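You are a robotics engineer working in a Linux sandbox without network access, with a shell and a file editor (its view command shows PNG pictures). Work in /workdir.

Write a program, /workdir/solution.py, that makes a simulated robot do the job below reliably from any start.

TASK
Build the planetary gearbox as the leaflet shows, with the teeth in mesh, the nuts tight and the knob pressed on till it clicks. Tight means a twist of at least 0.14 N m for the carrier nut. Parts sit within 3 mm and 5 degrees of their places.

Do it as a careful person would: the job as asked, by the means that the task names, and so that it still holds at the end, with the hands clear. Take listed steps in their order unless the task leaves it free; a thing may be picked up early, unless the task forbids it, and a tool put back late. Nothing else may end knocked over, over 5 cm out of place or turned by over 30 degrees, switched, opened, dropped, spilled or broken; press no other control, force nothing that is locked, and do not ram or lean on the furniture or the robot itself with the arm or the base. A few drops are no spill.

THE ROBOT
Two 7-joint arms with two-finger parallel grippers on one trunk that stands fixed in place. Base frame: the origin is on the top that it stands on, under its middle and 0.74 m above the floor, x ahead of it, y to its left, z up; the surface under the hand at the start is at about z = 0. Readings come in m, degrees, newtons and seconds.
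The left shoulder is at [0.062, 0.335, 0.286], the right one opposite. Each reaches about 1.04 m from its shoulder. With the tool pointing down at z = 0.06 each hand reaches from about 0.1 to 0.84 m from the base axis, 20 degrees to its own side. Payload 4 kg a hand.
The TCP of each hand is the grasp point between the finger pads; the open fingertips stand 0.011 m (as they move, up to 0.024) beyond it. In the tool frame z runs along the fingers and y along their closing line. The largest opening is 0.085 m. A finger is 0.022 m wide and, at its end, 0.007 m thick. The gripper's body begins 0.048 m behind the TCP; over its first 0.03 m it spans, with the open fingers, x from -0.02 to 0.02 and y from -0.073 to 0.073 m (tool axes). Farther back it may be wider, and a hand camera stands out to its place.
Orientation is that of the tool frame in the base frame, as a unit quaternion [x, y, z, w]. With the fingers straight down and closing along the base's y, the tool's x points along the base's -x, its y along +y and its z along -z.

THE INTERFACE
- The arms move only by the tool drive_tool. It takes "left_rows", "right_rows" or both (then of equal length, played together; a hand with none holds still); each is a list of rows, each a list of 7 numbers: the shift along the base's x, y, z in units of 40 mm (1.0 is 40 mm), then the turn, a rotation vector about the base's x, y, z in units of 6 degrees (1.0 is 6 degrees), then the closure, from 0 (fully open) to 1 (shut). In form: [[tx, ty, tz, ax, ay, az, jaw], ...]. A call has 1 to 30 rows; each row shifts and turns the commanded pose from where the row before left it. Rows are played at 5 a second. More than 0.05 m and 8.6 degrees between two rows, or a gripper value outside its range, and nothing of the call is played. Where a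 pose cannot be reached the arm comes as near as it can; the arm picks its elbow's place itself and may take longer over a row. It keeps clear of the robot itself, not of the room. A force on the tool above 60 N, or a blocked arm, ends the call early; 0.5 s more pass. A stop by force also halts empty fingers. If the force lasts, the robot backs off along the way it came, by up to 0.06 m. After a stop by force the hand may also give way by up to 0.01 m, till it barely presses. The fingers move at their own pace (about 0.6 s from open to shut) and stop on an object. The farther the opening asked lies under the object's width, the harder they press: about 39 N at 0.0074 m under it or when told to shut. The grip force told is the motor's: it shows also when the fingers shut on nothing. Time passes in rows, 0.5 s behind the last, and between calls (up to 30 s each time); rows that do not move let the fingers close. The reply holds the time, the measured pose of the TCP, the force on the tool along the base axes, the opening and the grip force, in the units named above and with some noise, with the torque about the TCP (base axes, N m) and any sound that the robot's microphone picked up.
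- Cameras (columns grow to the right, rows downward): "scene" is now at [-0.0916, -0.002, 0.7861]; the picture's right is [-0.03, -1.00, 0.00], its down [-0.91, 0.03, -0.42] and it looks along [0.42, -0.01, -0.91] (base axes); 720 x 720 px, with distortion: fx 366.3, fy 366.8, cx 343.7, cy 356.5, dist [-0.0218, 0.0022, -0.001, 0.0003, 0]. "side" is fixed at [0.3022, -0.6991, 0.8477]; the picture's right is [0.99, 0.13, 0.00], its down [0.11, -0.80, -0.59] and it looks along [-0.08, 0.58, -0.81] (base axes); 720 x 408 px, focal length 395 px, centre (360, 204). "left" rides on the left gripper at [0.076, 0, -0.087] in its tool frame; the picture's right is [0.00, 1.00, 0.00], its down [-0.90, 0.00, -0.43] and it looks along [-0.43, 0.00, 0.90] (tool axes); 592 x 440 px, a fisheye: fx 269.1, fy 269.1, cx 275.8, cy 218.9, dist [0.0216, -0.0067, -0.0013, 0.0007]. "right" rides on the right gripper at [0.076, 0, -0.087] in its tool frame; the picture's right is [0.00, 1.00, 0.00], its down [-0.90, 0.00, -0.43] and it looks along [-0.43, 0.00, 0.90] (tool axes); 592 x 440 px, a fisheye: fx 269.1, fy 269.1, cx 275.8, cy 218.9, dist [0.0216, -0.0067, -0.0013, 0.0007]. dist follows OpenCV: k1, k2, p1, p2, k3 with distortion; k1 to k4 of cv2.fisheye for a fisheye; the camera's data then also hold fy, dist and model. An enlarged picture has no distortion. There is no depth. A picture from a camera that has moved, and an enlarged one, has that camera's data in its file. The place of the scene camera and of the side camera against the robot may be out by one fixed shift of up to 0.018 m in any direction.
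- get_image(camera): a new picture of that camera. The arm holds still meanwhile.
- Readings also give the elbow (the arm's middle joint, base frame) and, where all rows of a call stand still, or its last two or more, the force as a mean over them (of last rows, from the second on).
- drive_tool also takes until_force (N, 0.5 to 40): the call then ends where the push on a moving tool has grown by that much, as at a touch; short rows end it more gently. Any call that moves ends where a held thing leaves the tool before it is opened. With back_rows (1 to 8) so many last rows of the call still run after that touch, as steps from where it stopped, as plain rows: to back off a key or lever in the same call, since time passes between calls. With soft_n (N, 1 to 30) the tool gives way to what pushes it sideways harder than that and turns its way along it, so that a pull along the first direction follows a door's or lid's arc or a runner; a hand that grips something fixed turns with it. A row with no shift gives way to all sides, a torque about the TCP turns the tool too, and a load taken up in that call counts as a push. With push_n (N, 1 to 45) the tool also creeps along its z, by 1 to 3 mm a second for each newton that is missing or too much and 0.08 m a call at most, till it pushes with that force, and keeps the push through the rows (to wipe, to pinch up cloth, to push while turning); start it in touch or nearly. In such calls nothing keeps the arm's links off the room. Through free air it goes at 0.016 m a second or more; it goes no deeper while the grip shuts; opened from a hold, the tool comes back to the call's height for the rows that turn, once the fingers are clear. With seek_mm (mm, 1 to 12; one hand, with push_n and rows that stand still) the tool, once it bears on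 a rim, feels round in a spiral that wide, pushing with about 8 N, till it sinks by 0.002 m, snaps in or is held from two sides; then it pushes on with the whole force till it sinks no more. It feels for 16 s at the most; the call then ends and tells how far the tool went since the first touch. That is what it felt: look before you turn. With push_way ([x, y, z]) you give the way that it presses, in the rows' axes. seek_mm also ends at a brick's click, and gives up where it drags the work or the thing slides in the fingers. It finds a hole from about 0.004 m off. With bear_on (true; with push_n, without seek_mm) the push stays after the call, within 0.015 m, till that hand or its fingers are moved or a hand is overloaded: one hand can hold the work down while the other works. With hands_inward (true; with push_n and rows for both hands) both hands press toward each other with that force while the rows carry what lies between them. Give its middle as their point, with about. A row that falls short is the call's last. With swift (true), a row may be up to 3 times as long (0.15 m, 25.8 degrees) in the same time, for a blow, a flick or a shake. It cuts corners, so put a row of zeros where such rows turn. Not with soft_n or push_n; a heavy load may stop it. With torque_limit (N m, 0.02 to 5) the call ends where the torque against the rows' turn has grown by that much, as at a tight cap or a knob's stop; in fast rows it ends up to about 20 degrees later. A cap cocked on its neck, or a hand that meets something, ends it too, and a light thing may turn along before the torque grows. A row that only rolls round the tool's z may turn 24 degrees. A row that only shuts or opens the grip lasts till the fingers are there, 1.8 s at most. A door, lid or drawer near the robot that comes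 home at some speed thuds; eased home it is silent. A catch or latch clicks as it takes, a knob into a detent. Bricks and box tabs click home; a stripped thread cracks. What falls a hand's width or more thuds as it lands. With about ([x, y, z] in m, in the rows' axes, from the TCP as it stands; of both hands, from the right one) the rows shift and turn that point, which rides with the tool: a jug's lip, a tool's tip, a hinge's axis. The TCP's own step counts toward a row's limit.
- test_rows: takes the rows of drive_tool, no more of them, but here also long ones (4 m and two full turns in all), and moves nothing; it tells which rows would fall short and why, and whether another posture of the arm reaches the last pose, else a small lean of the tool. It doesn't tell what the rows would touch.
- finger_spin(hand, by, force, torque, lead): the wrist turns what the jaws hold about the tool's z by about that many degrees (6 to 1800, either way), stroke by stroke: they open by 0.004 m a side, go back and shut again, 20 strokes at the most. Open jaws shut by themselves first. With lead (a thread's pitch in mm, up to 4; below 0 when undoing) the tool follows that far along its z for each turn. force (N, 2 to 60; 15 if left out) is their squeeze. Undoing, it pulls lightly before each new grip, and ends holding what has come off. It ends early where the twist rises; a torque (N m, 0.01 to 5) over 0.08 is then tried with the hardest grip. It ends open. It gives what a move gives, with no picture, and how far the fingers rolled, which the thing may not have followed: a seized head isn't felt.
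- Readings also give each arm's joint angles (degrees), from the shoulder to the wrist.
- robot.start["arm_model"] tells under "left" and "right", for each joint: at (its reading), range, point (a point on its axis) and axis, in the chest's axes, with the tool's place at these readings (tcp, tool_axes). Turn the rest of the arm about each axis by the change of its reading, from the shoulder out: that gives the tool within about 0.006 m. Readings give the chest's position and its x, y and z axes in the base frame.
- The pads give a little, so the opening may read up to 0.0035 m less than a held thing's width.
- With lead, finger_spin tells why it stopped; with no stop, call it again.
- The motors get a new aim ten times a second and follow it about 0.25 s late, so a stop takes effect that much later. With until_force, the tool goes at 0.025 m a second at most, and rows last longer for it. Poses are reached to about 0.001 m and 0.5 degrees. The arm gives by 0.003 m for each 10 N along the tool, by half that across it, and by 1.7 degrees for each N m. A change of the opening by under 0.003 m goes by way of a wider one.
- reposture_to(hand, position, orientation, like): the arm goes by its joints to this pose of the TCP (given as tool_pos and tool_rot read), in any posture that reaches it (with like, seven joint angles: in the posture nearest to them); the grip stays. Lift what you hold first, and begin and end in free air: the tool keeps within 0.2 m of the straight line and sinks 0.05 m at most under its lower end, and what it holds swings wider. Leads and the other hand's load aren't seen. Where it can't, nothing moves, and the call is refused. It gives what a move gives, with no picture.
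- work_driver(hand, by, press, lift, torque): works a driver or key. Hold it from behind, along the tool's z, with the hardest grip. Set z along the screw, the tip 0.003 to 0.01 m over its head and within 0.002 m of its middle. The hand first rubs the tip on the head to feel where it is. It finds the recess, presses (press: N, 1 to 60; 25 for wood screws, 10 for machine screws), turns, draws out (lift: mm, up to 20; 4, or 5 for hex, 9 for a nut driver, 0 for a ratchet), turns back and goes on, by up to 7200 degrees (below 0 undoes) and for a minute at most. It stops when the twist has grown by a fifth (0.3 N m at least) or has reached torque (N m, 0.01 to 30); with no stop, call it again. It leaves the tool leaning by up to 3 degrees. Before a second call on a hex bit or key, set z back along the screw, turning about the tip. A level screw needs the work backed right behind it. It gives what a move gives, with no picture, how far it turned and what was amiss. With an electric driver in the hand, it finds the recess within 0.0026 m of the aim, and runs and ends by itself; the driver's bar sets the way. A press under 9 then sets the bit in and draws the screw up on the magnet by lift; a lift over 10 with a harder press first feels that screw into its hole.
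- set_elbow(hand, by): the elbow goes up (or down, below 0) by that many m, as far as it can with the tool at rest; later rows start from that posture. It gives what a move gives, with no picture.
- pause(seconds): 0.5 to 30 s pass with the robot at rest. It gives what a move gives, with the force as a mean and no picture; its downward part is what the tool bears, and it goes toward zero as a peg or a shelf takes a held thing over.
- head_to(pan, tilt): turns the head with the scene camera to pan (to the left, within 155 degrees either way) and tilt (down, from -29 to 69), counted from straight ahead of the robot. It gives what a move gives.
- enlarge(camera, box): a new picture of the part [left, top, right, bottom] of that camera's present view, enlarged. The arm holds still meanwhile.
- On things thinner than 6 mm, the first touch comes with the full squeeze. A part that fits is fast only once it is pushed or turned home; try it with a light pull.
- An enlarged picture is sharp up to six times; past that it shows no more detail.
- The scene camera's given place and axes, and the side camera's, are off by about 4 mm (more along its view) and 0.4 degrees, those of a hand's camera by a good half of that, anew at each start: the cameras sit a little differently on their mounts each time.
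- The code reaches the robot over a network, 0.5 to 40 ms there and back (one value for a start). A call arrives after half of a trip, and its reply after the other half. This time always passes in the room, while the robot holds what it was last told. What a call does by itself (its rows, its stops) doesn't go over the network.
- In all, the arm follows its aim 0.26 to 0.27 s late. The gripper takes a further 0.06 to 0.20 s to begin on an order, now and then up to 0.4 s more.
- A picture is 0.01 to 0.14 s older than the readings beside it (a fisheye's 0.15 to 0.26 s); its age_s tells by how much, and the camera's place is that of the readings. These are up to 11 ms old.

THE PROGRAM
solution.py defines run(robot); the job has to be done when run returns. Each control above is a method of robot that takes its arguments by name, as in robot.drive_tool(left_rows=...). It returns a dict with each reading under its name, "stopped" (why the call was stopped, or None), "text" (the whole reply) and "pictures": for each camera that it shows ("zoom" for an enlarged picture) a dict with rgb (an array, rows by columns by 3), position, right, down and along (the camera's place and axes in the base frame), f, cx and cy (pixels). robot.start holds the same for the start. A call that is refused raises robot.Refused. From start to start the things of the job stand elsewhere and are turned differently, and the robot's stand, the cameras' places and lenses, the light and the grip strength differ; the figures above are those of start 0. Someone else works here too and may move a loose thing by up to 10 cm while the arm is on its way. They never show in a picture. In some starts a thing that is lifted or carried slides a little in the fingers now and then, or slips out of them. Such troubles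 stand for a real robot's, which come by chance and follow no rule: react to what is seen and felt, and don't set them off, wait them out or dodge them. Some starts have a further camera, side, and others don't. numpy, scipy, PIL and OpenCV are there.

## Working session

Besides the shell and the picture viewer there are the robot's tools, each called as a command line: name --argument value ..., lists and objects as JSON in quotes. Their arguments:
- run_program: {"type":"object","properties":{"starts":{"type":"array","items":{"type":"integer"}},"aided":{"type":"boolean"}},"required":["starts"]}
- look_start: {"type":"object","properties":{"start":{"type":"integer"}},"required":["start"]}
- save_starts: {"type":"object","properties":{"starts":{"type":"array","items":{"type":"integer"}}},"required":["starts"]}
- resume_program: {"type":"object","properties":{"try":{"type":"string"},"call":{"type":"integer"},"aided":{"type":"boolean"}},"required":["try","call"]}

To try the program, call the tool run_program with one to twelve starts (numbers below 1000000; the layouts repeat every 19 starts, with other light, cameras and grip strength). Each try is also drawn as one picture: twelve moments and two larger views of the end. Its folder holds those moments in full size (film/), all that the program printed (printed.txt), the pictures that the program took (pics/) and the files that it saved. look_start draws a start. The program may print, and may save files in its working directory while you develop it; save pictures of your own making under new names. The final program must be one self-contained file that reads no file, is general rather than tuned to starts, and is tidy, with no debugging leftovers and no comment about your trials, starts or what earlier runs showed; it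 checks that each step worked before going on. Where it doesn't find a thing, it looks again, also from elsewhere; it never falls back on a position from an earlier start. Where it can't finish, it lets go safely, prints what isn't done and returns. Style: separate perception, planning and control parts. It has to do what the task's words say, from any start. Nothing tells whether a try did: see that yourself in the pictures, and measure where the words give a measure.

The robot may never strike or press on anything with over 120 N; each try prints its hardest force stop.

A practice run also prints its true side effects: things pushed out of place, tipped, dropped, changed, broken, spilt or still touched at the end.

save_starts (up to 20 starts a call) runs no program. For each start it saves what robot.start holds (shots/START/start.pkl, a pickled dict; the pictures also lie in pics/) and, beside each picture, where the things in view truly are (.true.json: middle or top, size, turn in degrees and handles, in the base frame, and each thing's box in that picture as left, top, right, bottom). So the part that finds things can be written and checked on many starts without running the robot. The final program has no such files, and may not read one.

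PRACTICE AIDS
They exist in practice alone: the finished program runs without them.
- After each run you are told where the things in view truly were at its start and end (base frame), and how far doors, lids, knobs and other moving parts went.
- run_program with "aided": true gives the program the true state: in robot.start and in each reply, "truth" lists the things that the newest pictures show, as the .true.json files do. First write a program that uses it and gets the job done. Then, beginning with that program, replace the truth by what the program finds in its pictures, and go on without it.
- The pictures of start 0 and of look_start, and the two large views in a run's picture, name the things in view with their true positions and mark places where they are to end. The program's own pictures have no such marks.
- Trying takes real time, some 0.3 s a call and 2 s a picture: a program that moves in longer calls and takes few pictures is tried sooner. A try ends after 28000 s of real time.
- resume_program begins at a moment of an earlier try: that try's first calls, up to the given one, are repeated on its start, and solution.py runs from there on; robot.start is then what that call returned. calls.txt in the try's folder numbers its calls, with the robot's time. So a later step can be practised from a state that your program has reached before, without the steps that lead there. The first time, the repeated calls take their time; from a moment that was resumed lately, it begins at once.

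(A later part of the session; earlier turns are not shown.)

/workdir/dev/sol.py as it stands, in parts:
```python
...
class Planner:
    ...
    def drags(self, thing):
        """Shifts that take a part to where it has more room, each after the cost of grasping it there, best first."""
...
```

run_program --starts '[146,147,148,149,150,151,152,153,154,155]' --aided true

```text
start 146: the program ran to its end; ended at 1903 s after 731 calls; force stops 0; side effects: none; picture: runs/032_start146/film.png
truly, at the start (base frame, m): gearbox base middle [0.238, 0.075, 0.03], turned 101.0 degrees; ring gear middle [0.298, 0.302, 0.008], turned 89.0 degrees; ball bearing middle [0.269, -0.093, 0.016], turned -94.0 degrees; ball bearing middle [0.266, -0.137, 0.016], turned -94.0 degrees; ball bearing middle [0.264, -0.181, 0.016], turned -94.0 degrees; ball bearing middle [0.261, -0.225, 0.016], turned -94.0 degrees; ball bearing middle [0.258, -0.269, 0.016], turned -94.0 degrees; sun gear middle [0.275, 0.429, 0.024], turned 72.0 degrees; planet gear middle [0.123, 0.248, 0.011], turned 3.0 degrees; planet gear middle [0.17, 0.376, 0.011], turned -75.0 degrees; planet gear middle [0.423, 0.219, 0.011], turned -76.0 degrees; planet carrier middle [0.396, 0.012, 0.006], turned 2.0 degrees; carrier nut middle [0.412, -0.146, 0.007], turned -154.0 degrees; carrier nut middle [0.447, -0.28, 0.007], turned -21.0 degrees; carrier nut middle [0.051, -0.2, 0.007], turned 180.0 degrees; drive knob middle [0.329, -0.288, 0.009], turned 91.0 degrees
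truly, at the end (base frame, m): gearbox base middle [0.238, 0.075, 0.03], turned 101.0 degrees; ring gear middle [0.239, 0.075, 0.022], turned 125.0 degrees; ball bearing middle [0.238, 0.075, 0.019], turned -60.0 degrees; ball bearing middle [0.204, 0.068, 0.019], turned -132.0 degrees; ball bearing middle [0.238, 0.074, 0.047], turned -85.0 degrees; ball bearing middle [0.25, 0.109, 0.019], turned -128.0 degrees; sun gear middle [0.239, 0.074, 0.039], turned -2.0 degrees; planet gear middle [0.25, 0.109, 0.026], turned 157.0 degrees; planet gear middle [0.262, 0.048, 0.026], turned 71.0 degrees; planet gear middle [0.204, 0.068, 0.026], turned -50.0 degrees; planet carrier middle [0.229, 0.072, 0.043], turned 102.0 degrees; carrier nut middle [0.203, 0.068, 0.053], turned -19.0 degrees; carrier nut middle [0.25, 0.109, 0.053], turned 117.0 degrees; carrier nut middle [0.262, 0.048, 0.053], turned -101.0 degrees; drive knob middle [0.239, 0.074, 0.061], turned 102.0 degrees
[732] INJECT late nut base [47.0, -53.0] now ([131.0, -143.0, 7.0], 180)
[734] Trying again: the nut slipped out of the fingers
[1076] Trying again: the nut slipped out of the fingers
[1235] INJECT seat nut base [23.0, -28.0] now ([23.0, -29.0, 61.0], 20)
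[1237] Trying again: the nut slipped out of the fingers
wall 2416 cpu 254 MB 516

start 147: the program ran to its end; ended at 2974 s after 1032 calls; force stops 0; side effects: none; picture: runs/032_start147/film.png
truly, at the start (base frame, m): gearbox base middle [0.225, -0.049, 0.03], turned 178.0 degrees; ring gear middle [0.115, 0.174, 0.008], turned -116.0 degrees; ball bearing middle [0.229, -0.203, 0.016], turned -87.0 degrees; ball bearing middle [0.231, -0.247, 0.016], turned -87.0 degrees; ball bearing middle [0.233, -0.291, 0.016], turned -87.0 degrees; ball bearing middle [0.235, -0.335, 0.016], turned -87.0 degrees; ball bearing middle [0.237, -0.379, 0.016], turned -87.0 degrees; sun gear middle [0.312, 0.21, 0.024], turned -78.0 degrees; planet gear middle [0.277, 0.141, 0.011], turned 165.0 degrees; planet gear middle [0.403, -0.103, 0.011], turned -10.0 degrees; planet gear middle [0.398, 0.102, 0.011], turned 20.0 degrees; planet carrier middle [0.397, -0.186, 0.006], turned -171.0 degrees; carrier nut middle [0.355, -0.336, 0.007], turned -2.0 degrees; carrier nut middle [0.167, -0.335, 0.007], turned -20.0 degrees; carrier nut middle [0.357, -0.466, 0.007], turned -146.0 degrees; drive knob middle [0.359, -0.278, 0.009], turned -137.0 degrees
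truly, at the end (base frame, m): gearbox base middle [0.225, -0.049, 0.03], turned 178.0 degrees; ring gear middle [0.225, -0.049, 0.022], turned 113.0 degrees; ball bearing middle [0.194, -0.031, 0.019], turned -41.0 degrees; ball bearing middle [0.256, -0.032, 0.019], turned -162.0 degrees; ball bearing middle [0.223, -0.085, 0.019], turned -103.0 degrees; ball bearing middle [0.224, -0.049, 0.019], turned -81.0 degrees; ball bearing middle [0.237, -0.379, 0.016], turned -87.0 degrees; sun gear middle [0.224, -0.049, 0.039], turned -47.0 degrees; planet gear middle [0.223, -0.085, 0.026], turned 178.0 degrees; planet gear middle [0.389, 0.085, 0.011], turned -127.0 degrees; planet gear middle [0.256, -0.032, 0.026], turned 0.0 degrees; planet carrier middle [0.397, -0.186, 0.006], turned -171.0 degrees; carrier nut middle [0.355, -0.336, 0.007], turned -2.0 degrees; carrier nut middle [0.167, -0.335, 0.007], turned -20.0 degrees; carrier nut middle [0.357, -0.466, 0.007], turned -146.0 degrees; drive knob middle [0.359, -0.278, 0.009], turned -137.0 degrees
[355] Trying again: the fingers did not close on the planet gear
[545] INJECT late planet gear base [44.0, 10.0] now ([31.0, 18.0, 26.0], 0)
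[547] Trying again: the planet gear slipped out of the fingers
[1088] Trying again: the planet gear stays awkward to take
[1637] Trying again: the planet gear stays awkward to take
[2199] Trying again: the planet gear stays awkward to take
[2773] Trying again: the planet gear stays awkward to take
[2965] Giving up: no planet gear is to be seen. Not done: planet gear on pin 3, carrier on the pins, nut on pin 1, nut on pin 2, nut on pin 3, bearing in the carrier, knob on the shaft
wall 12830 cpu 7235 MB 533

start 148: the program ran to its end; ended at 1809 s after 731 calls; force stops 0; side effects: none; picture: runs/032_start148/film.png
truly, at the start (base frame, m): gearbox base middle [0.297, 0.216, 0.03], turned -88.0 degrees; ring gear middle [0.237, 0.396, 0.008], turned 174.0 degrees; ball bearing middle [0.311, 0.074, 0.016], turned -75.0 degrees; ball bearing middle [0.322, 0.032, 0.016], turned -75.0 degrees; ball bearing middle [0.334, -0.011, 0.016], turned -75.0 degrees; ball bearing middle [0.345, -0.053, 0.016], turned -75.0 degrees; ball bearing middle [0.356, -0.096, 0.016], turned -75.0 degrees; sun gear middle [0.451, 0.326, 0.024], turned -98.0 degrees; planet gear middle [0.322, 0.522, 0.011], turned 42.0 degrees; planet gear middle [0.496, 0.529, 0.011], turned -126.0 degrees; planet gear middle [0.435, 0.254, 0.011], turned 41.0 degrees; planet carrier middle [0.159, 0.023, 0.006], turned -29.0 degrees; carrier nut middle [0.442, -0.178, 0.007], turned 16.0 degrees; carrier nut middle [0.39, -0.183, 0.007], turned 106.0 degrees; carrier nut middle [0.31, -0.174, 0.007], turned -17.0 degrees; drive knob middle [0.447, 0.067, 0.009], turned -176.0 degrees
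truly, at the end (base frame, m): gearbox base middle [0.296, 0.222, 0.03], turned -92.0 degrees; ring gear middle [0.296, 0.222, 0.022], turned 166.0 degrees; ball bearing middle [0.296, 0.222, 0.019], turned -65.0 degrees; ball bearing middle [0.332, 0.22, 0.019], turned -141.0 degrees; ball bearing middle [0.279, 0.253, 0.019], turned -17.0 degrees; ball bearing middle [0.277, 0.192, 0.019], turned -65.0 degrees; ball bearing middle [0.296, 0.222, 0.047], turned -79.0 degrees; sun gear middle [0.296, 0.222, 0.039], turned -118.0 degrees; planet gear middle [0.277, 0.192, 0.026], turned 70.0 degrees; planet gear middle [0.332, 0.22, 0.026], turned 157.0 degrees; planet gear middle [0.279, 0.253, 0.026], turned 98.0 degrees; planet carrier middle [0.305, 0.221, 0.043], turned -92.0 degrees; carrier nut middle [0.332, 0.22, 0.053], turned -19.0 degrees; carrier nut middle [0.277, 0.191, 0.053], turned 66.0 degrees; carrier nut middle [0.279, 0.254, 0.053], turned -40.0 degrees; drive knob middle [0.296, 0.222, 0.061], turned -149.0 degrees
[365] INJECT late planet gear base [36.0, 2.0] now ([35.0, 1.0, 26.0], 0)
[367] Trying again: the planet gear slipped out of the fingers
[656] Trying again: the carrier slipped out of the fingers
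[1018] INJECT late nut base [9.0, 3.0] now ([16.0, 5.0, 56.0], 13)
[1019] Trying again: the nut slipped out of the fingers
wall 2227 cpu 138 MB 289

start 149: the program ran to its end; ended at 2999 s after 1252 calls; force stops 0; side effects: none; picture: runs/032_start149/film.png
truly, at the start (base frame, m): gearbox base middle [0.179, -0.004, 0.03], turned -86.0 degrees; ring gear middle [0.052, 0.163, 0.008], turned 179.0 degrees; ball bearing middle [0.195, -0.142, 0.016], turned -90.0 degrees; ball bearing middle [0.195, -0.186, 0.016], turned -90.0 degrees; ball bearing middle [0.196, -0.23, 0.016], turned -90.0 degrees; ball bearing middle [0.196, -0.274, 0.016], turned -90.0 degrees; ball bearing middle [0.196, -0.318, 0.016], turned -90.0 degrees; sun gear middle [0.206, 0.154, 0.024], turned 75.0 degrees; planet gear middle [0.195, 0.28, 0.011], turned -169.0 degrees; planet gear middle [0.274, 0.225, 0.011], turned -167.0 degrees; planet gear middle [0.266, 0.308, 0.011], turned -118.0 degrees; planet carrier middle [0.326, -0.091, 0.006], turned -98.0 degrees; carrier nut middle [0.276, -0.283, 0.007], turned -46.0 degrees; carrier nut middle [0.274, -0.163, 0.007], turned -63.0 degrees; carrier nut middle [0.181, -0.396, 0.007], turned 18.0 degrees; drive knob middle [0.12, -0.174, 0.009], turned 26.0 degrees
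truly, at the end (base frame, m): gearbox base middle [0.179, -0.004, 0.03], turned -86.0 degrees; ring gear middle [0.179, -0.004, 0.022], turned 132.0 degrees; ball bearing middle [0.215, -0.001, 0.019], turned -13.0 degrees; ball bearing middle [0.18, -0.004, 0.019], turned -54.0 degrees; ball bearing middle [0.159, 0.026, 0.019], turned -67.0 degrees; ball bearing middle [0.164, -0.037, 0.019], turned -115.0 degrees; ball bearing middle [0.196, -0.318, 0.016], turned -90.0 degrees; sun gear middle [0.18, -0.004, 0.039], turned 13.0 degrees; planet gear middle [0.159, 0.025, 0.026], turned -74.0 degrees; planet gear middle [0.215, -0.001, 0.026], turned -78.0 degrees; planet gear middle [0.295, 0.223, 0.011], turned -21.0 degrees; planet carrier middle [0.326, -0.091, 0.006], turned -98.0 degrees; carrier nut middle [0.276, -0.283, 0.007], turned -46.0 degrees; carrier nut middle [0.274, -0.163, 0.007], turned -63.0 degrees; carrier nut middle [0.181, -0.396, 0.007], turned 18.0 degrees; drive knob middle [0.12, -0.174, 0.009], turned 26.0 degrees
[257] Trying again: the bearing needs another grasp
[335] INJECT late sun gear base [10.0, 47.0] now ([3.0, 6.0, 30.0], 105)
[337] Trying again: the sun gear slipped out of the fingers
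[706] Trying again: the sun gear stays awkward to take
[1041] Trying again: the sun gear stays awkward to take
[1096] Trying again: the sun gear slipped out of the fingers
[1474] Trying again: the sun gear stays awkward to take
[1748] Trying again: the fingers met something beside the sun gear
[1791] Trying again: the fingers met something beside the sun gear
[2096] INJECT late sun gear base [17.0, 4.0] now ([-14.0, 19.0, 29.0], 110)
[2097] Trying again: the sun gear slipped out of the fingers
[2374] INJECT late planet gear base [45.0, 32.0] now ([8.0, 29.0, 32.0], 124)
[2376] Trying again: the planet gear slipped out of the fingers
[2990] Giving up: no planet gear is to be seen. Not done: planet gear on pin 3, carrier on the pins, nut on pin 1, nut on pin 2, nut on pin 3, bearing in the carrier, knob on the shaft
wall 5586 cpu 1730 MB 538

start 150: the program ran to its end; ended at 1970 s after 787 calls; force stops 0; side effects: none; picture: runs/032_start150/film.png
truly, at the start (base frame, m): gearbox base middle [0.254, -0.009, 0.03], turned 84.0 degrees; ring gear middle [0.237, 0.19, 0.008], turned -152.0 degrees; ball bearing middle [0.325, -0.177, 0.016], turned -102.0 degrees; ball bearing middle [0.315, -0.22, 0.016], turned -102.0 degrees; ball bearing middle [0.306, -0.263, 0.016], turned -102.0 degrees; ball bearing middle [0.297, -0.306, 0.016], turned -102.0 degrees; ball bearing middle [0.288, -0.349, 0.016], turned -102.0 degrees; sun gear middle [0.405, 0.079, 0.024], turned -79.0 degrees; planet gear middle [0.367, 0.27, 0.011], turned -10.0 degrees; planet gear middle [0.179, 0.36, 0.011], turned -157.0 degrees; planet gear middle [0.482, 0.091, 0.011], turned -130.0 degrees; planet carrier middle [0.414, -0.023, 0.006], turned -163.0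 degrees; carrier nut middle [0.595, -0.223, 0.007], turned -69.0 degrees; carrier nut middle [0.512, -0.314, 0.007], turned -147.0 degrees; carrier nut middle [0.441, -0.261, 0.007], turned -119.0 degrees; drive knob middle [0.165, -0.285, 0.009], turned -177.0 degrees
truly, at the end (base frame, m): gearbox base middle [0.254, -0.01, 0.03], turned 83.0 degrees; ring gear middle [0.255, -0.01, 0.022], turned 146.0 degrees; ball bearing middle [0.254, -0.01, 0.019], turned -64.0 degrees; ball bearing middle [0.218, -0.006, 0.019], turned -126.0 degrees; ball bearing middle [0.276, 0.018, 0.019], turned -163.0 degrees; ball bearing middle [0.268, -0.043, 0.019], turned -95.0 degrees; ball bearing middle [0.254, -0.011, 0.047], turned -44.0 degrees; sun gear middle [0.254, -0.011, 0.039], turned 107.0 degrees; planet gear middle [0.268, -0.043, 0.026], turned 17.0 degrees; planet gear middle [0.275, 0.018, 0.026], turned -163.0 degrees; planet gear middle [0.218, -0.007, 0.026], turned 74.0 degrees; planet carrier middle [0.257, -0.019, 0.043], turned -157.0 degrees; carrier nut middle [0.275, 0.018, 0.053], turned 63.0 degrees; carrier nut middle [0.218, -0.006, 0.053], turned -171.0 degrees; carrier nut middle [0.268, -0.043, 0.053], turned -41.0 degrees; drive knob middle [0.254, -0.011, 0.061], turned 135.0 degrees
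[322] INJECT late sun gear base [33.0, 12.0] now ([46.0, -16.0, 34.0], 94)
[324] Trying again: the sun gear slipped out of the fingers
[532] INJECT late planet gear base [36.0, 70.0] now ([1.0, 188.0, 11.0], 0)
[534] Trying again: the planet gear slipped out of the fingers
[581] INJECT late planet gear base [32.0, 7.0] now ([37.0, 4.0, 32.0], 23)
[582] Trying again: the planet gear slipped out of the fingers
[1902] Trying again: the knob slipped out of the fingers
wall 2424 cpu 154 MB 686

start 151: the program ran to its end; ended at 827 s after 433 calls; force stops 0; side effects: none; picture: runs/032_start151/film.png
truly, at the start (base frame, m): gearbox base middle [0.269, -0.042, 0.03], turned -88.0 degrees; ring gear middle [0.227, 0.172, 0.008], turned -88.0 degrees; ball bearing middle [0.158, -0.204, 0.016], turned -60.0 degrees; ball bearing middle [0.18, -0.242, 0.016], turned -60.0 degrees; ball bearing middle [0.202, -0.28, 0.016], turned -60.0 degrees; ball bearing middle [0.223, -0.318, 0.016], turned -60.0 degrees; ball bearing middle [0.245, -0.356, 0.016], turned -60.0 degrees; sun gear middle [0.379, 0.25, 0.024], turned -15.0 degrees; planet gear middle [0.348, 0.172, 0.011], turned 166.0 degrees; planet gear middle [0.18, 0.332, 0.011], turned -70.0 degrees; planet gear middle [0.415, 0.029, 0.011], turned 2.0 degrees; planet carrier middle [0.403, -0.187, 0.006], turned 6.0 degrees; carrier nut middle [0.134, -0.14, 0.007], turned 46.0 degrees; carrier nut middle [0.332, -0.261, 0.007], turned -55.0 degrees; carrier nut middle [0.464, -0.31, 0.007], turned 51.0 degrees; drive knob middle [0.374, -0.347, 0.009], turned 159.0 degrees
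truly, at the end (base frame, m): gearbox base middle [0.269, -0.041, 0.03], turned -88.0 degrees; ring gear middle [0.269, -0.041, 0.022], turned -123.0 degrees; ball bearing middle [0.25, -0.011, 0.019], turned -58.0 degrees; ball bearing middle [0.179, -0.242, 0.016], turned -60.0 degrees; ball bearing middle [0.252, -0.073, 0.019], turned -138.0 degrees; ball bearing middle [0.304, -0.04, 0.019], turned 17.0 degrees; ball bearing middle [0.268, -0.042, 0.019], turned -34.0 degrees; sun gear middle [0.268, -0.042, 0.039], turned -42.0 degrees; planet gear middle [0.284, -0.006, 0.031], turned 87.0 degrees; planet gear middle [0.18, 0.332, 0.011], turned -70.0 degrees; planet gear middle [0.304, -0.04, 0.026], turned 35.0 degrees; planet carrier middle [0.403, -0.187, 0.006], turned 6.0 degrees; carrier nut middle [0.134, -0.14, 0.007], turned 46.0 degrees; carrier nut middle [0.332, -0.261, 0.007], turned -55.0 degrees; carrier nut middle [0.464, -0.31, 0.007], turned 51.0 degrees; drive knob middle [0.374, -0.347, 0.009], turned 159.0 degrees
[419] INJECT late planet gear base [-11.0, 39.0] now ([17.0, 36.0, 32.0], 124)
[420] Trying again: the planet gear slipped out of the fingers
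[494] Trying again: the fingers met something beside the planet gear
[531] Trying again: the fingers met something beside the planet gear
[577] Trying again: the fingers met something beside the planet gear
[616] Trying again: the fingers met something beside the planet gear
[663] Trying again: the fingers met something beside the planet gear
[701] Trying again: the fingers met something beside the planet gear
[739] Trying again: the fingers met something beside the planet gear
[786] Trying again: the fingers met something beside the planet gear
[823] Giving up: the fingers met something beside the planet gear. Not done: planet gear on pin 2, planet gear on pin 3, carrier on the pins, nut on pin 1, nut on pin 2, nut on pin 3, bearing in the carrier, knob on the shaft
wall 894 cpu 108 MB 297

start 152: the program ran to its end; ended at 2990 s after 1041 calls; force stops 0; side effects: none; picture: runs/032_start152/film.png
truly, at the start (base frame, m): gearbox base middle [0.264, -0.051, 0.03], turned -91.0 degrees; ring gear middle [0.19, 0.18, 0.008], turned -95.0 degrees; ball bearing middle [0.225, -0.173, 0.016], turned -81.0 degrees; ball bearing middle [0.232, -0.216, 0.016], turned -81.0 degrees; ball bearing middle [0.239, -0.26, 0.016], turned -81.0 degrees; ball bearing middle [0.247, -0.303, 0.016], turned -81.0 degrees; ball bearing middle [0.254, -0.346, 0.016], turned -81.0 degrees; sun gear middle [0.359, -0.224, 0.024], turned -119.0 degrees; planet gear middle [0.228, 0.344, 0.011], turned -177.0 degrees; planet gear middle [0.319, 0.274, 0.011], turned -137.0 degrees; planet gear middle [0.101, 0.023, 0.011], turned 125.0 degrees; planet carrier middle [0.493, -0.444, 0.006], turned 179.0 degrees; carrier nut middle [0.397, 0.037, 0.007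], turned 179.0 degrees; carrier nut middle [0.406, -0.412, 0.007], turned -98.0 degrees; carrier nut middle [0.412, -0.145, 0.007], turned 40.0 degrees; drive knob middle [0.362, -0.352, 0.009], turned -5.0 degrees
truly, at the end (base frame, m): gearbox base middle [0.264, -0.051, 0.03], turned -91.0 degrees; ring gear middle [0.265, -0.051, 0.022], turned -147.0 degrees; ball bearing middle [0.226, -0.172, 0.016], turned -80.0 degrees; ball bearing middle [0.246, -0.083, 0.019], turned -128.0 degrees; ball bearing middle [0.247, -0.02, 0.019], turned -67.0 degrees; ball bearing middle [0.3, -0.052, 0.019], turned -8.0 degrees; ball bearing middle [0.264, -0.052, 0.019], turned -63.0 degrees; sun gear middle [0.264, -0.052, 0.039], turned -102.0 degrees; planet gear middle [0.3, -0.052, 0.026], turned 117.0 degrees; planet gear middle [0.354, 0.124, 0.011], turned -98.0 degrees; planet gear middle [0.247, -0.02, 0.026], turned -126.0 degrees; planet carrier middle [0.493, -0.444, 0.006], turned 179.0 degrees; carrier nut middle [0.397, 0.037, 0.007], turned 179.0 degrees; carrier nut middle [0.406, -0.412, 0.007], turned -98.0 degrees; carrier nut middle [0.412, -0.145, 0.007], turned 40.0 degrees; drive knob middle [0.362, -0.352, 0.009], turned -5.0 degrees
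[323] INJECT seat sun gear base [-0.0, -1.0] now ([0.0, -2.0, 39.0], 0)
[324] Trying again: the sun gear slipped out of the fingers
[370] INJECT late planet gear base [54.0, 60.0] now ([57.0, 62.0, 32.0], 24)
[371] Trying again: the planet gear slipped out of the fingers
[463] INJECT late planet gear base [57.0, 56.0] now ([55.0, 91.0, 19.0], 25)
[465] Trying again: the planet gear slipped out of the fingers
[523] Trying again: the fingers did not close on the planet gear
[988] Trying again: the planet gear slipped out of the fingers
[1564] Trying again: the planet gear stays awkward to take
[2121] Trying again: the planet gear stays awkward to take
[2298] Trying again: the planet gear slipped out of the fingers
[2351] Trying again: the planet gear slipped out of the fingers
[2887] Trying again: the planet gear slipped out of the fingers
[2981] Giving up: no planet gear is to be seen. Not done: planet gear on pin 3, carrier on the pins, nut on pin 1, nut on pin 2, nut on pin 3, bearing in the carrier, knob on the shaft
wall 12318 cpu 6723 MB 532

start 153: the program ran to its end; ended at 2928 s after 1167 calls; force stops 0; side effects: none; picture: runs/032_start153/film.png
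truly, at the start (base frame, m): gearbox base middle [0.271, 0.168, 0.03], turned -91.0 degrees; ring gear middle [0.196, 0.365, 0.008], turned -177.0 degrees; ball bearing middle [0.236, 0.025, 0.016], turned -93.0 degrees; ball bearing middle [0.234, -0.019, 0.016], turned -93.0 degrees; ball bearing middle [0.232, -0.063, 0.016], turned -93.0 degrees; ball bearing middle [0.229, -0.107, 0.016], turned -93.0 degrees; ball bearing middle [0.227, -0.151, 0.016], turned -93.0 degrees; sun gear middle [0.41, 0.135, 0.024], turned -67.0 degrees; planet gear middle [0.199, 0.542, 0.011], turned -22.0 degrees; planet gear middle [0.419, 0.308, 0.011], turned 47.0 degrees; planet gear middle [0.409, 0.42, 0.011], turned 88.0 degrees; planet carrier middle [0.397, 0.025, 0.006], turned -176.0 degrees; carrier nut middle [0.097, 0.131, 0.007], turned -4.0 degrees; carrier nut middle [0.295, -0.101, 0.007], turned 153.0 degrees; carrier nut middle [0.26, -0.285, 0.007], turned -13.0 degrees; drive knob middle [0.089, 0.059, 0.009], turned 72.0 degrees
truly, at the end (base frame, m): gearbox base middle [0.273, 0.173, 0.03], turned -97.0 degrees; ring gear middle [0.274, 0.172, 0.022], turned 128.0 degrees; ball bearing middle [0.309, 0.169, 0.019], turned -156.0 degrees; ball bearing middle [0.273, 0.173, 0.019], turned -94.0 degrees; ball bearing middle [0.259, 0.206, 0.019], turned -46.0 degrees; ball bearing middle [0.251, 0.144, 0.019], turned -95.0 degrees; ball bearing middle [0.273, 0.173, 0.047], turned -87.0 degrees; sun gear middle [0.273, 0.173, 0.039], turned -56.0 degrees; planet gear middle [0.251, 0.144, 0.026], turned 145.0 degrees; planet gear middle [0.26, 0.206, 0.026], turned -64.0 degrees; planet gear middle [0.31, 0.169, 0.026], turned 54.0 degrees; planet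 carrier middle [0.268, 0.166, 0.043], turned 143.0 degrees; carrier nut middle [0.252, 0.144, 0.053], turned -87.0 degrees; carrier nut middle [0.309, 0.168, 0.053], turned 178.0 degrees; carrier nut middle [0.259, 0.206, 0.053], turned -35.0 degrees; drive knob middle [0.291, 0.145, 0.032], turned -4.0 degrees
[481] Trying again: the fingers did not close on the planet gear
[525] INJECT late planet gear base [-18.0, 32.0] now ([-18.0, 31.0, 26.0], 0)
[527] Trying again: the planet gear slipped out of the fingers
[1731] INJECT late knob base [20.0, -28.0] now ([17.0, -30.0, 32.0], 44)
[1733] Trying again: the knob slipped out of the fingers
[2051] Trying again: the knob stays awkward to take
[2353] Trying again: the knob stays awkward to take
[2662] Trying again: the knob stays awkward to take
[2923] Giving up: no knob is to be seen. Not done: knob on the shaft
wall 3613 cpu 375 MB 483

start 154: the program ran to its end; ended at 2042 s after 837 calls; force stops 0; side effects: none; picture: runs/032_start154/film.png
truly, at the start (base frame, m): gearbox base middle [0.256, -0.045, 0.03], turned -91.0 degrees; ring gear middle [0.211, 0.178, 0.008], turned -168.0 degrees; ball bearing middle [0.223, -0.174, 0.016], turned -88.0 degrees; ball bearing middle [0.224, -0.218, 0.016], turned -88.0 degrees; ball bearing middle [0.226, -0.262, 0.016], turned -88.0 degrees; ball bearing middle [0.227, -0.306, 0.016], turned -88.0 degrees; ball bearing middle [0.228, -0.35, 0.016], turned -88.0 degrees; sun gear middle [0.407, -0.06, 0.024], turned 45.0 degrees; planet gear middle [0.334, 0.151, 0.011], turned 167.0 degrees; planet gear middle [0.363, 0.238, 0.011], turned 130.0 degrees; planet gear middle [0.514, 0.241, 0.011], turned -28.0 degrees; planet carrier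 middle [0.335, -0.347, 0.006], turned -158.0 degrees; carrier nut middle [0.123, -0.02, 0.007], turned 59.0 degrees; carrier nut middle [0.189, -0.464, 0.007], turned -87.0 degrees; carrier nut middle [0.381, -0.25, 0.007], turned 69.0 degrees; drive knob middle [0.073, -0.183, 0.009], turned -170.0 degrees
truly, at the end (base frame, m): gearbox base middle [0.255, -0.045, 0.03], turned -91.0 degrees; ring gear middle [0.256, -0.045, 0.022], turned 157.0 degrees; ball bearing middle [0.237, -0.075, 0.019], turned -135.0 degrees; ball bearing middle [0.255, -0.044, 0.047], turned 82.0 degrees; ball bearing middle [0.255, -0.044, 0.019], turned -66.0 degrees; ball bearing middle [0.291, -0.045, 0.019], turned -15.0 degrees; sun gear middle [0.255, -0.044, 0.039], turned -148.0 degrees; planet gear middle [0.237, -0.075, 0.026], turned 42.0 degrees; planet gear middle [0.291, -0.046, 0.026], turned -51.0 degrees; planet gear middle [0.238, -0.013, 0.026], turned 161.0 degrees; planet carrier middle [0.251, -0.052, 0.043], turned 149.0 degrees; carrier nut middle [0.238, -0.013, 0.053], turned 21.0 degrees; carrier nut middle [0.237, -0.076, 0.053], turned 8.0 degrees; carrier nut middle [0.291, -0.045, 0.053], turned -65.0 degrees; drive knob middle [0.255, -0.044, 0.061], turned -5.0 degrees
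[89] Trying again: the ring gear sits askew in the fingers
[304] Trying again: the bearing slipped out of the fingers
[457] INJECT late sun gear base [14.0, -5.0] now ([9.0, -19.0, 43.0], 18)
[459] Trying again: the sun gear slipped out of the fingers
[650] INJECT travel planet gear base [240.0, 228.0] now ([238.0, 209.0, 11.0], 0)
[651] Trying again: the planet gear slipped out of the fingers
[710] INJECT late planet gear base [58.0, 60.0] now ([61.0, 61.0, 32.0], 23)
[711] Trying again: the planet gear slipped out of the fingers
[1912] Trying again: the bearing slipped out of the fingers
wall 2439 cpu 159 MB 557

start 155: the program ran to its end; ended at 2984 s after 1074 calls; force stops 0; side effects: none; picture: runs/032_start155/film.png
truly, at the start (base frame, m): gearbox base middle [0.337, 0.221, 0.03], turned -88.0 degrees; ring gear middle [0.211, 0.41, 0.008], turned -26.0 degrees; ball bearing middle [0.311, 0.085, 0.016], turned -86.0 degrees; ball bearing middle [0.314, 0.041, 0.016], turned -86.0 degrees; ball bearing middle [0.318, -0.003, 0.016], turned -86.0 degrees; ball bearing middle [0.321, -0.047, 0.016], turned -86.0 degrees; ball bearing middle [0.325, -0.09, 0.016], turned -86.0 degrees; sun gear middle [0.371, 0.352, 0.024], turned -164.0 degrees; planet gear middle [0.482, 0.557, 0.011], turned -57.0 degrees; planet gear middle [0.184, 0.558, 0.011], turned -5.0 degrees; planet gear middle [0.472, 0.304, 0.011], turned 140.0 degrees; planet carrier middle [0.434, 0.035, 0.006], turned 90.0 degrees; carrier nut middle [0.214, 0.046, 0.007], turned -48.0 degrees; carrier nut middle [0.434, -0.094, 0.007], turned -160.0 degrees; carrier nut middle [0.25, 0.09, 0.007], turned -2.0 degrees; drive knob middle [0.101, 0.126, 0.009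], turned -13.0 degrees
truly, at the end (base frame, m): gearbox base middle [0.337, 0.221, 0.03], turned -88.0 degrees; ring gear middle [0.336, 0.22, 0.022], turned -18.0 degrees; ball bearing middle [0.336, 0.221, 0.019], turned -66.0 degrees; ball bearing middle [0.32, 0.189, 0.019], turned -80.0 degrees; ball bearing middle [0.318, -0.003, 0.016], turned -86.0 degrees; ball bearing middle [0.373, 0.222, 0.019], turned -131.0 degrees; ball bearing middle [0.318, 0.251, 0.019], turned -5.0 degrees; sun gear middle [0.336, 0.222, 0.039], turned -178.0 degrees; planet gear middle [0.373, 0.222, 0.026], turned -104.0 degrees; planet gear middle [0.417, -0.167, 0.011], turned 163.0 degrees; planet gear middle [0.318, 0.251, 0.026], turned 108.0 degrees; planet carrier middle [0.434, 0.035, 0.006], turned 90.0 degrees; carrier nut middle [0.214, 0.046, 0.007], turned -48.0 degrees; carrier nut middle [0.434, -0.094, 0.007], turned -160.0 degrees; carrier nut middle [0.25, 0.09, 0.007], turned -2.0 degrees; drive knob middle [0.101, 0.126, 0.009], turned -13.0 degrees
[327] INJECT late sun gear base [6.0, 12.0] now ([10.0, 22.0, 42.0], 15)
[328] Trying again: the sun gear slipped out of the fingers
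[696] INJECT late planet gear base [-3.0, -49.0] now ([14.0, -28.0, 31.0], 134)
[697] Trying again: the planet gear slipped out of the fingers
[1110] Trying again: the planet gear stays awkward to take
[1705] Trying again: the planet gear stays awkward to take
[2287] Trying again: the planet gear slipped out of the fingers
[2875] Trying again: the planet gear stays awkward to take
[2975] Giving up: no planet gear is to be seen. Not done: planet gear on pin 3, carrier on the pins, nut on pin 1, nut on pin 2, nut on pin 3, bearing in the carrier, knob on the shaft
wall 11694 cpu 6094 MB 533
```

```bash
cd /workdir
for s in 147 155; do echo "--- $s"; awk '/INJECT late planet/{f=1} f' runs/032_start$s/log.txt | grep -E "PRINT|STRAY|hover .*(rough|drag)" | sed 's/cpu.*//; s/footz//; s/STRAY planet span 0.025 at \[[^]]*\]/S/' | cut -c1-150 | head -14; done
```

```text
--- 147
PRINT INJECT late planet gear base [44.0, 10.0] now ([31.0, 18.0, 26.0], 0)
PRINT Trying again: the planet gear slipped out of the fingers
  S score 1.24 ([328.0, -69.0, 21.0], 'tilt', 124, '', 0.0) TRUE ([325.0, -68.0, 18.0], 124, -12.0) 
 hover planet gear left f-60 t0 s1 c18.1 rough w0+0 risk17.1 drag[26.0, -28.0] at [328.0, -69.0, 0.0]
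  S score 1.21 ([316.0, -78.0, 16.0], 'tilt', 174, '', -1.0) TRUE ([316.0, -77.0, 13.0], 172, -2.0) 
 hover planet gear right f-7 t-30 s1 c15.9 rough w40+12 risk13.7 at [316.0, -78.0, -1.0]
 hover planet gear right f0 t40 s1 c13.2 rough w40+12 risk10.2 at [370.0, 200.0, 0.0]
  S score 1.19 ([395.0, 198.0, 15.0], 'tilt', 179, '', -1.0) TRUE ([395.0, 199.0, 11.0], 180, 0.0) 
 hover planet gear right f56 t-10 s1 c15.1 rough w40+12 risk13.8 at [395.0, 198.0, -1.0]
 hover planet gear right f300 t55 s1 c13.8 rough w40+12 risk10.0 at [370.0, 80.0, 0.0]
  S score 1.21 ([381.0, 55.0, 15.0], 'tilt', 179, '', -1.0) TRUE ([381.0, 55.0, 11.0], 180, 0.0) 
 hover planet gear right f50 t-10 s1 c15.1 rough w40+12 risk13.9 at [381.0, 55.0, -1.0]
 hover planet gear right f300 t55 s1 c14.1 rough w40+12 risk10.1 at [370.0, 110.0, 0.0]
  S score 1.22 ([388.0, 86.0, 15.0], 'tilt', 180, '', -0.9) TRUE ([389.0, 86.0, 11.0], 180, 0.0) 
--- 155
PRINT INJECT late planet gear base [-3.0, -49.0] now ([14.0, -28.0, 31.0], 134)
PRINT Trying again: the planet gear slipped out of the fingers
  STRAY planet span 0.09 at [334.0, 172.0] score 1.18 ([352.0, 190.0, 35.0], 'tilt', 132, '', 14.1) TRUE ([351.0, 193.0, 31.0], 134, 3.0) 
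  S score 1.18 ([352.0, 190.0, 34.0], 'tilt', 134, '', 13.2) TRUE ([351.0, 193.0, 31.0], 134, 3.0) 
 hover planet gear right f60 t0 s1 c22.0 rough w0+0 risk21.0 drag[-6.0, -6.0] at [352.0, 190.0, 13.0]
  S score 1.21 ([347.0, 188.0, 34.0], 'tilt', 136, '', 12.7) TRUE ([347.0, 191.0, 31.0], 135, 6.0) 
 hover planet gear left f-20 t0 s1 c22.3 rough w0+0 risk21.3 drag[12.0, 2.0] at [347.0, 188.0, 13.0]
  S score 1.20 ([352.0, 190.0, 34.0], 'tilt', 136, '', 12.8) TRUE ([351.0, 193.0, 31.0], 135, 3.0) 
 hover planet gear right f90 t0 s1 c22.0 rough w0+0 risk20.9 drag[-6.0, -6.0] at [352.0, 190.0, 13.0]
  S score 1.22 ([347.0, 189.0, 34.0], 'tilt', 136, '', 12.9) TRUE ([347.0, 192.0, 31.0], 137, 7.0) 
 hover planet gear left f-68 t0 s1 c17.3 rough w40+12 risk16.0 at [347.0, 189.0, 13.0]
 hover planet gear left f300 t-20 s1 c11.8 rough w40+12 risk10.2 at [220.0, -40.0, 0.0]
  S score 1.21 ([208.0, -14.0, 15.0], 'tilt', 179, '', -1.0) TRUE ([208.0, -13.0, 11.0], 180, 0.0) 
 hover planet gear left f-66 t-10 s1 c15.1 rough w40+12 risk13.8 at [208.0, -14.0, -1.0]
```

```bash
cd /workdir; f(){ awk "/$2/{f=1} f" runs/032_start$1/log.txt | grep -E "$3" | sed 's/cpu.*//; s/footz//; s/STRAY [a-z]* span 0.025 at \[[^]]*\] score/S/; s/\.0\([],]\)/\1/g; s/hover [a-z]* \(gear \)\?//; s/.tilt., //; s/rough //' | cut -c1-${5:-130} | head -$4; }; echo 149; f 149 "INJECT late sun" "STRAY|hover .*(rough|drag)" 12; echo 151; f 151 "INJECT late planet" "STRAY|hover .*(rough|drag)|as much as" 9 150; echo 153; f 153 "INJECT late knob" "STRAY|hover .*(rough|drag)" 5; echo 147; grep -B9 "did not close" runs/032_start147/log.txt | grep -E "FIT|TRUE|drive_" | cut -c1-130 | head -6
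```

```text
149
  STRAY sun span 0.09 at [189, 43] score 1.18 ([185, 18, 35], 104, '', 15.5) TRUE ([182, 2, 30], 105, 0.0) 
  S 1.21 ([185, 18, 35], 105, '', 15.5) TRUE ([182, 2, 30], 105, 0.0) 
 right f70 t0 s1 c15.3 w0+0 risk14.4 drag[24, 2] at [185, 18, 15]
  S 1.19 ([195, 15, 35], 106, '', 15.5) TRUE ([190, -1, 30], 107, -5.0) 
 left f-70 t0 s1 c17.4 w0+0 risk16.4 drag[-10, 18] at [195, 15, 16]
  S 1.17 ([185, 18, 36], 106, '', 16.1) TRUE ([178, 3, 30], 105, 0.0) 
 left f-40 t0 s1 c17.0 w0+0 risk15.9 drag[26, 2] at [185, 18, 16]
  S 1.20 ([195, 14, 36], 106, '', 15.9) TRUE ([188, -1, 30], 106, -5.0) 
 right f40 t0 s1 c17.2 w0+0 risk16.1 drag[6, 14] at [195, 14, 16]
  S 1.20 ([195, 14, 35], 105, '', 15.8) TRUE ([188, -1, 30], 106, -4.0) 
 right f100 t0 s1 c16.7 w0+0 risk15.5 drag[10, 12] at [195, 14, 16]
  S 1.19 ([195, 14, 35], 104, '', 15.5) TRUE ([188, -1, 30], 106, -5.0) 
151
  STRAY planet span 0.09 at [257, -3] score 1.14 ([285, -10, 35], 120, '', 14.4) TRUE ([285, -6, 32], 124, 6.0) 
  S 1.10 ([285, -11, 34], 123, '', 13.7) TRUE ([285, -6, 32], 124, 6.0) 
 right f108 t-30 s1 c18.0 w40+4 risk15.8 at [285, -11, 14]
  #286 t491.1 drive_ r n13 d[0, 0, -50] r0.0 {'until_force': 8} p[285.3, -8.3, 63.3] w44.5 F[1.3, -1.3, -0.1]  stopped in row 13 (right hand): the for
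  S 1.10 ([285, -10, 34], 124, '', 13.8) TRUE ([284, -6, 32], 124, 6.0) 
 right f112 t-40 s1 c24.1 w40+4 risk15.6 at [285, -10, 14]
  #304 t528.5 drive_ r n13 d[0, 0, -50] r0.0 {'until_force': 8} p[283.5, -3.6, 66.5] w43.5 F[0.9, -1.4, 0.4]  stopped in row 12 (right hand): the forc
  S 1.10 ([285, -10, 35], 126, '', 14.3) TRUE ([284, -6, 32], 124, 6.0) 
 right f-71 t30 s1 c22.2 w40+4 risk18.1 at [285, -10, 14]
153
  STRAY knob span 0.09 at [293, 144] score 1.14 ([292, 145, 30], 35, '', 14.6) TRUE ([290, 143, 32], 44, 10.0) 
  S 1.14 ([292, 145, 30], 43, '', 13.5) TRUE ([290, 143, 32], 44, 10.0) 
 right f60 t0 s1 c56.5 w0+0 risk55.5 drag[-6, -6] at [292, 145, 13]
  S 1.15 ([291, 146, 29], 35, '', 14.3) TRUE ([290, 144, 32], 43, 9.0) 
 right f90 t0 s1 c57.3 w0+0 risk56.2 drag[-4, -8] at [291, 146, 14]
147
  FIT planet span 0.022 guess [400.8, 99.9, 0.0] -> ([-2.9, 1.66, 0.06], 'yaw', -0.0, 'lean', [0.0, 0.0, 0.0]) 0.63 0.1s
    TRUE [-2.8, 2.1] z [0.0, 22.0] tilt 0 yaw 20.0
  #213 t346.5 drive_ l n4 d[-2.7, 1.7, -35.0] r0.0  p[399.0, 100.9, 88.1] w39.7 F[-0.5, -1.6, -0.4] 
  #214 t349.6 drive_ l n13 d[0.0, 0.0, -50.0] r0.0 {'until_force': 8} p[398.7, 101.4, 39.1] w39.7 F[-0.8, -0.2, 0.1] 
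  #215 t351.2 drive_ l n3 d[0.0, 0.0, 0.0] r0.0  p[398.7, 101.5, 39.0] w11.8 F[-0.14, 0.02, 0.21] 
  #216 t352.7 drive_ l n3 d[0.0, 0.0, 0.0] r0.0  p[398.7, 101.5, 39.0] w39.5 F[0.02, -0.02, -0.19] 
```

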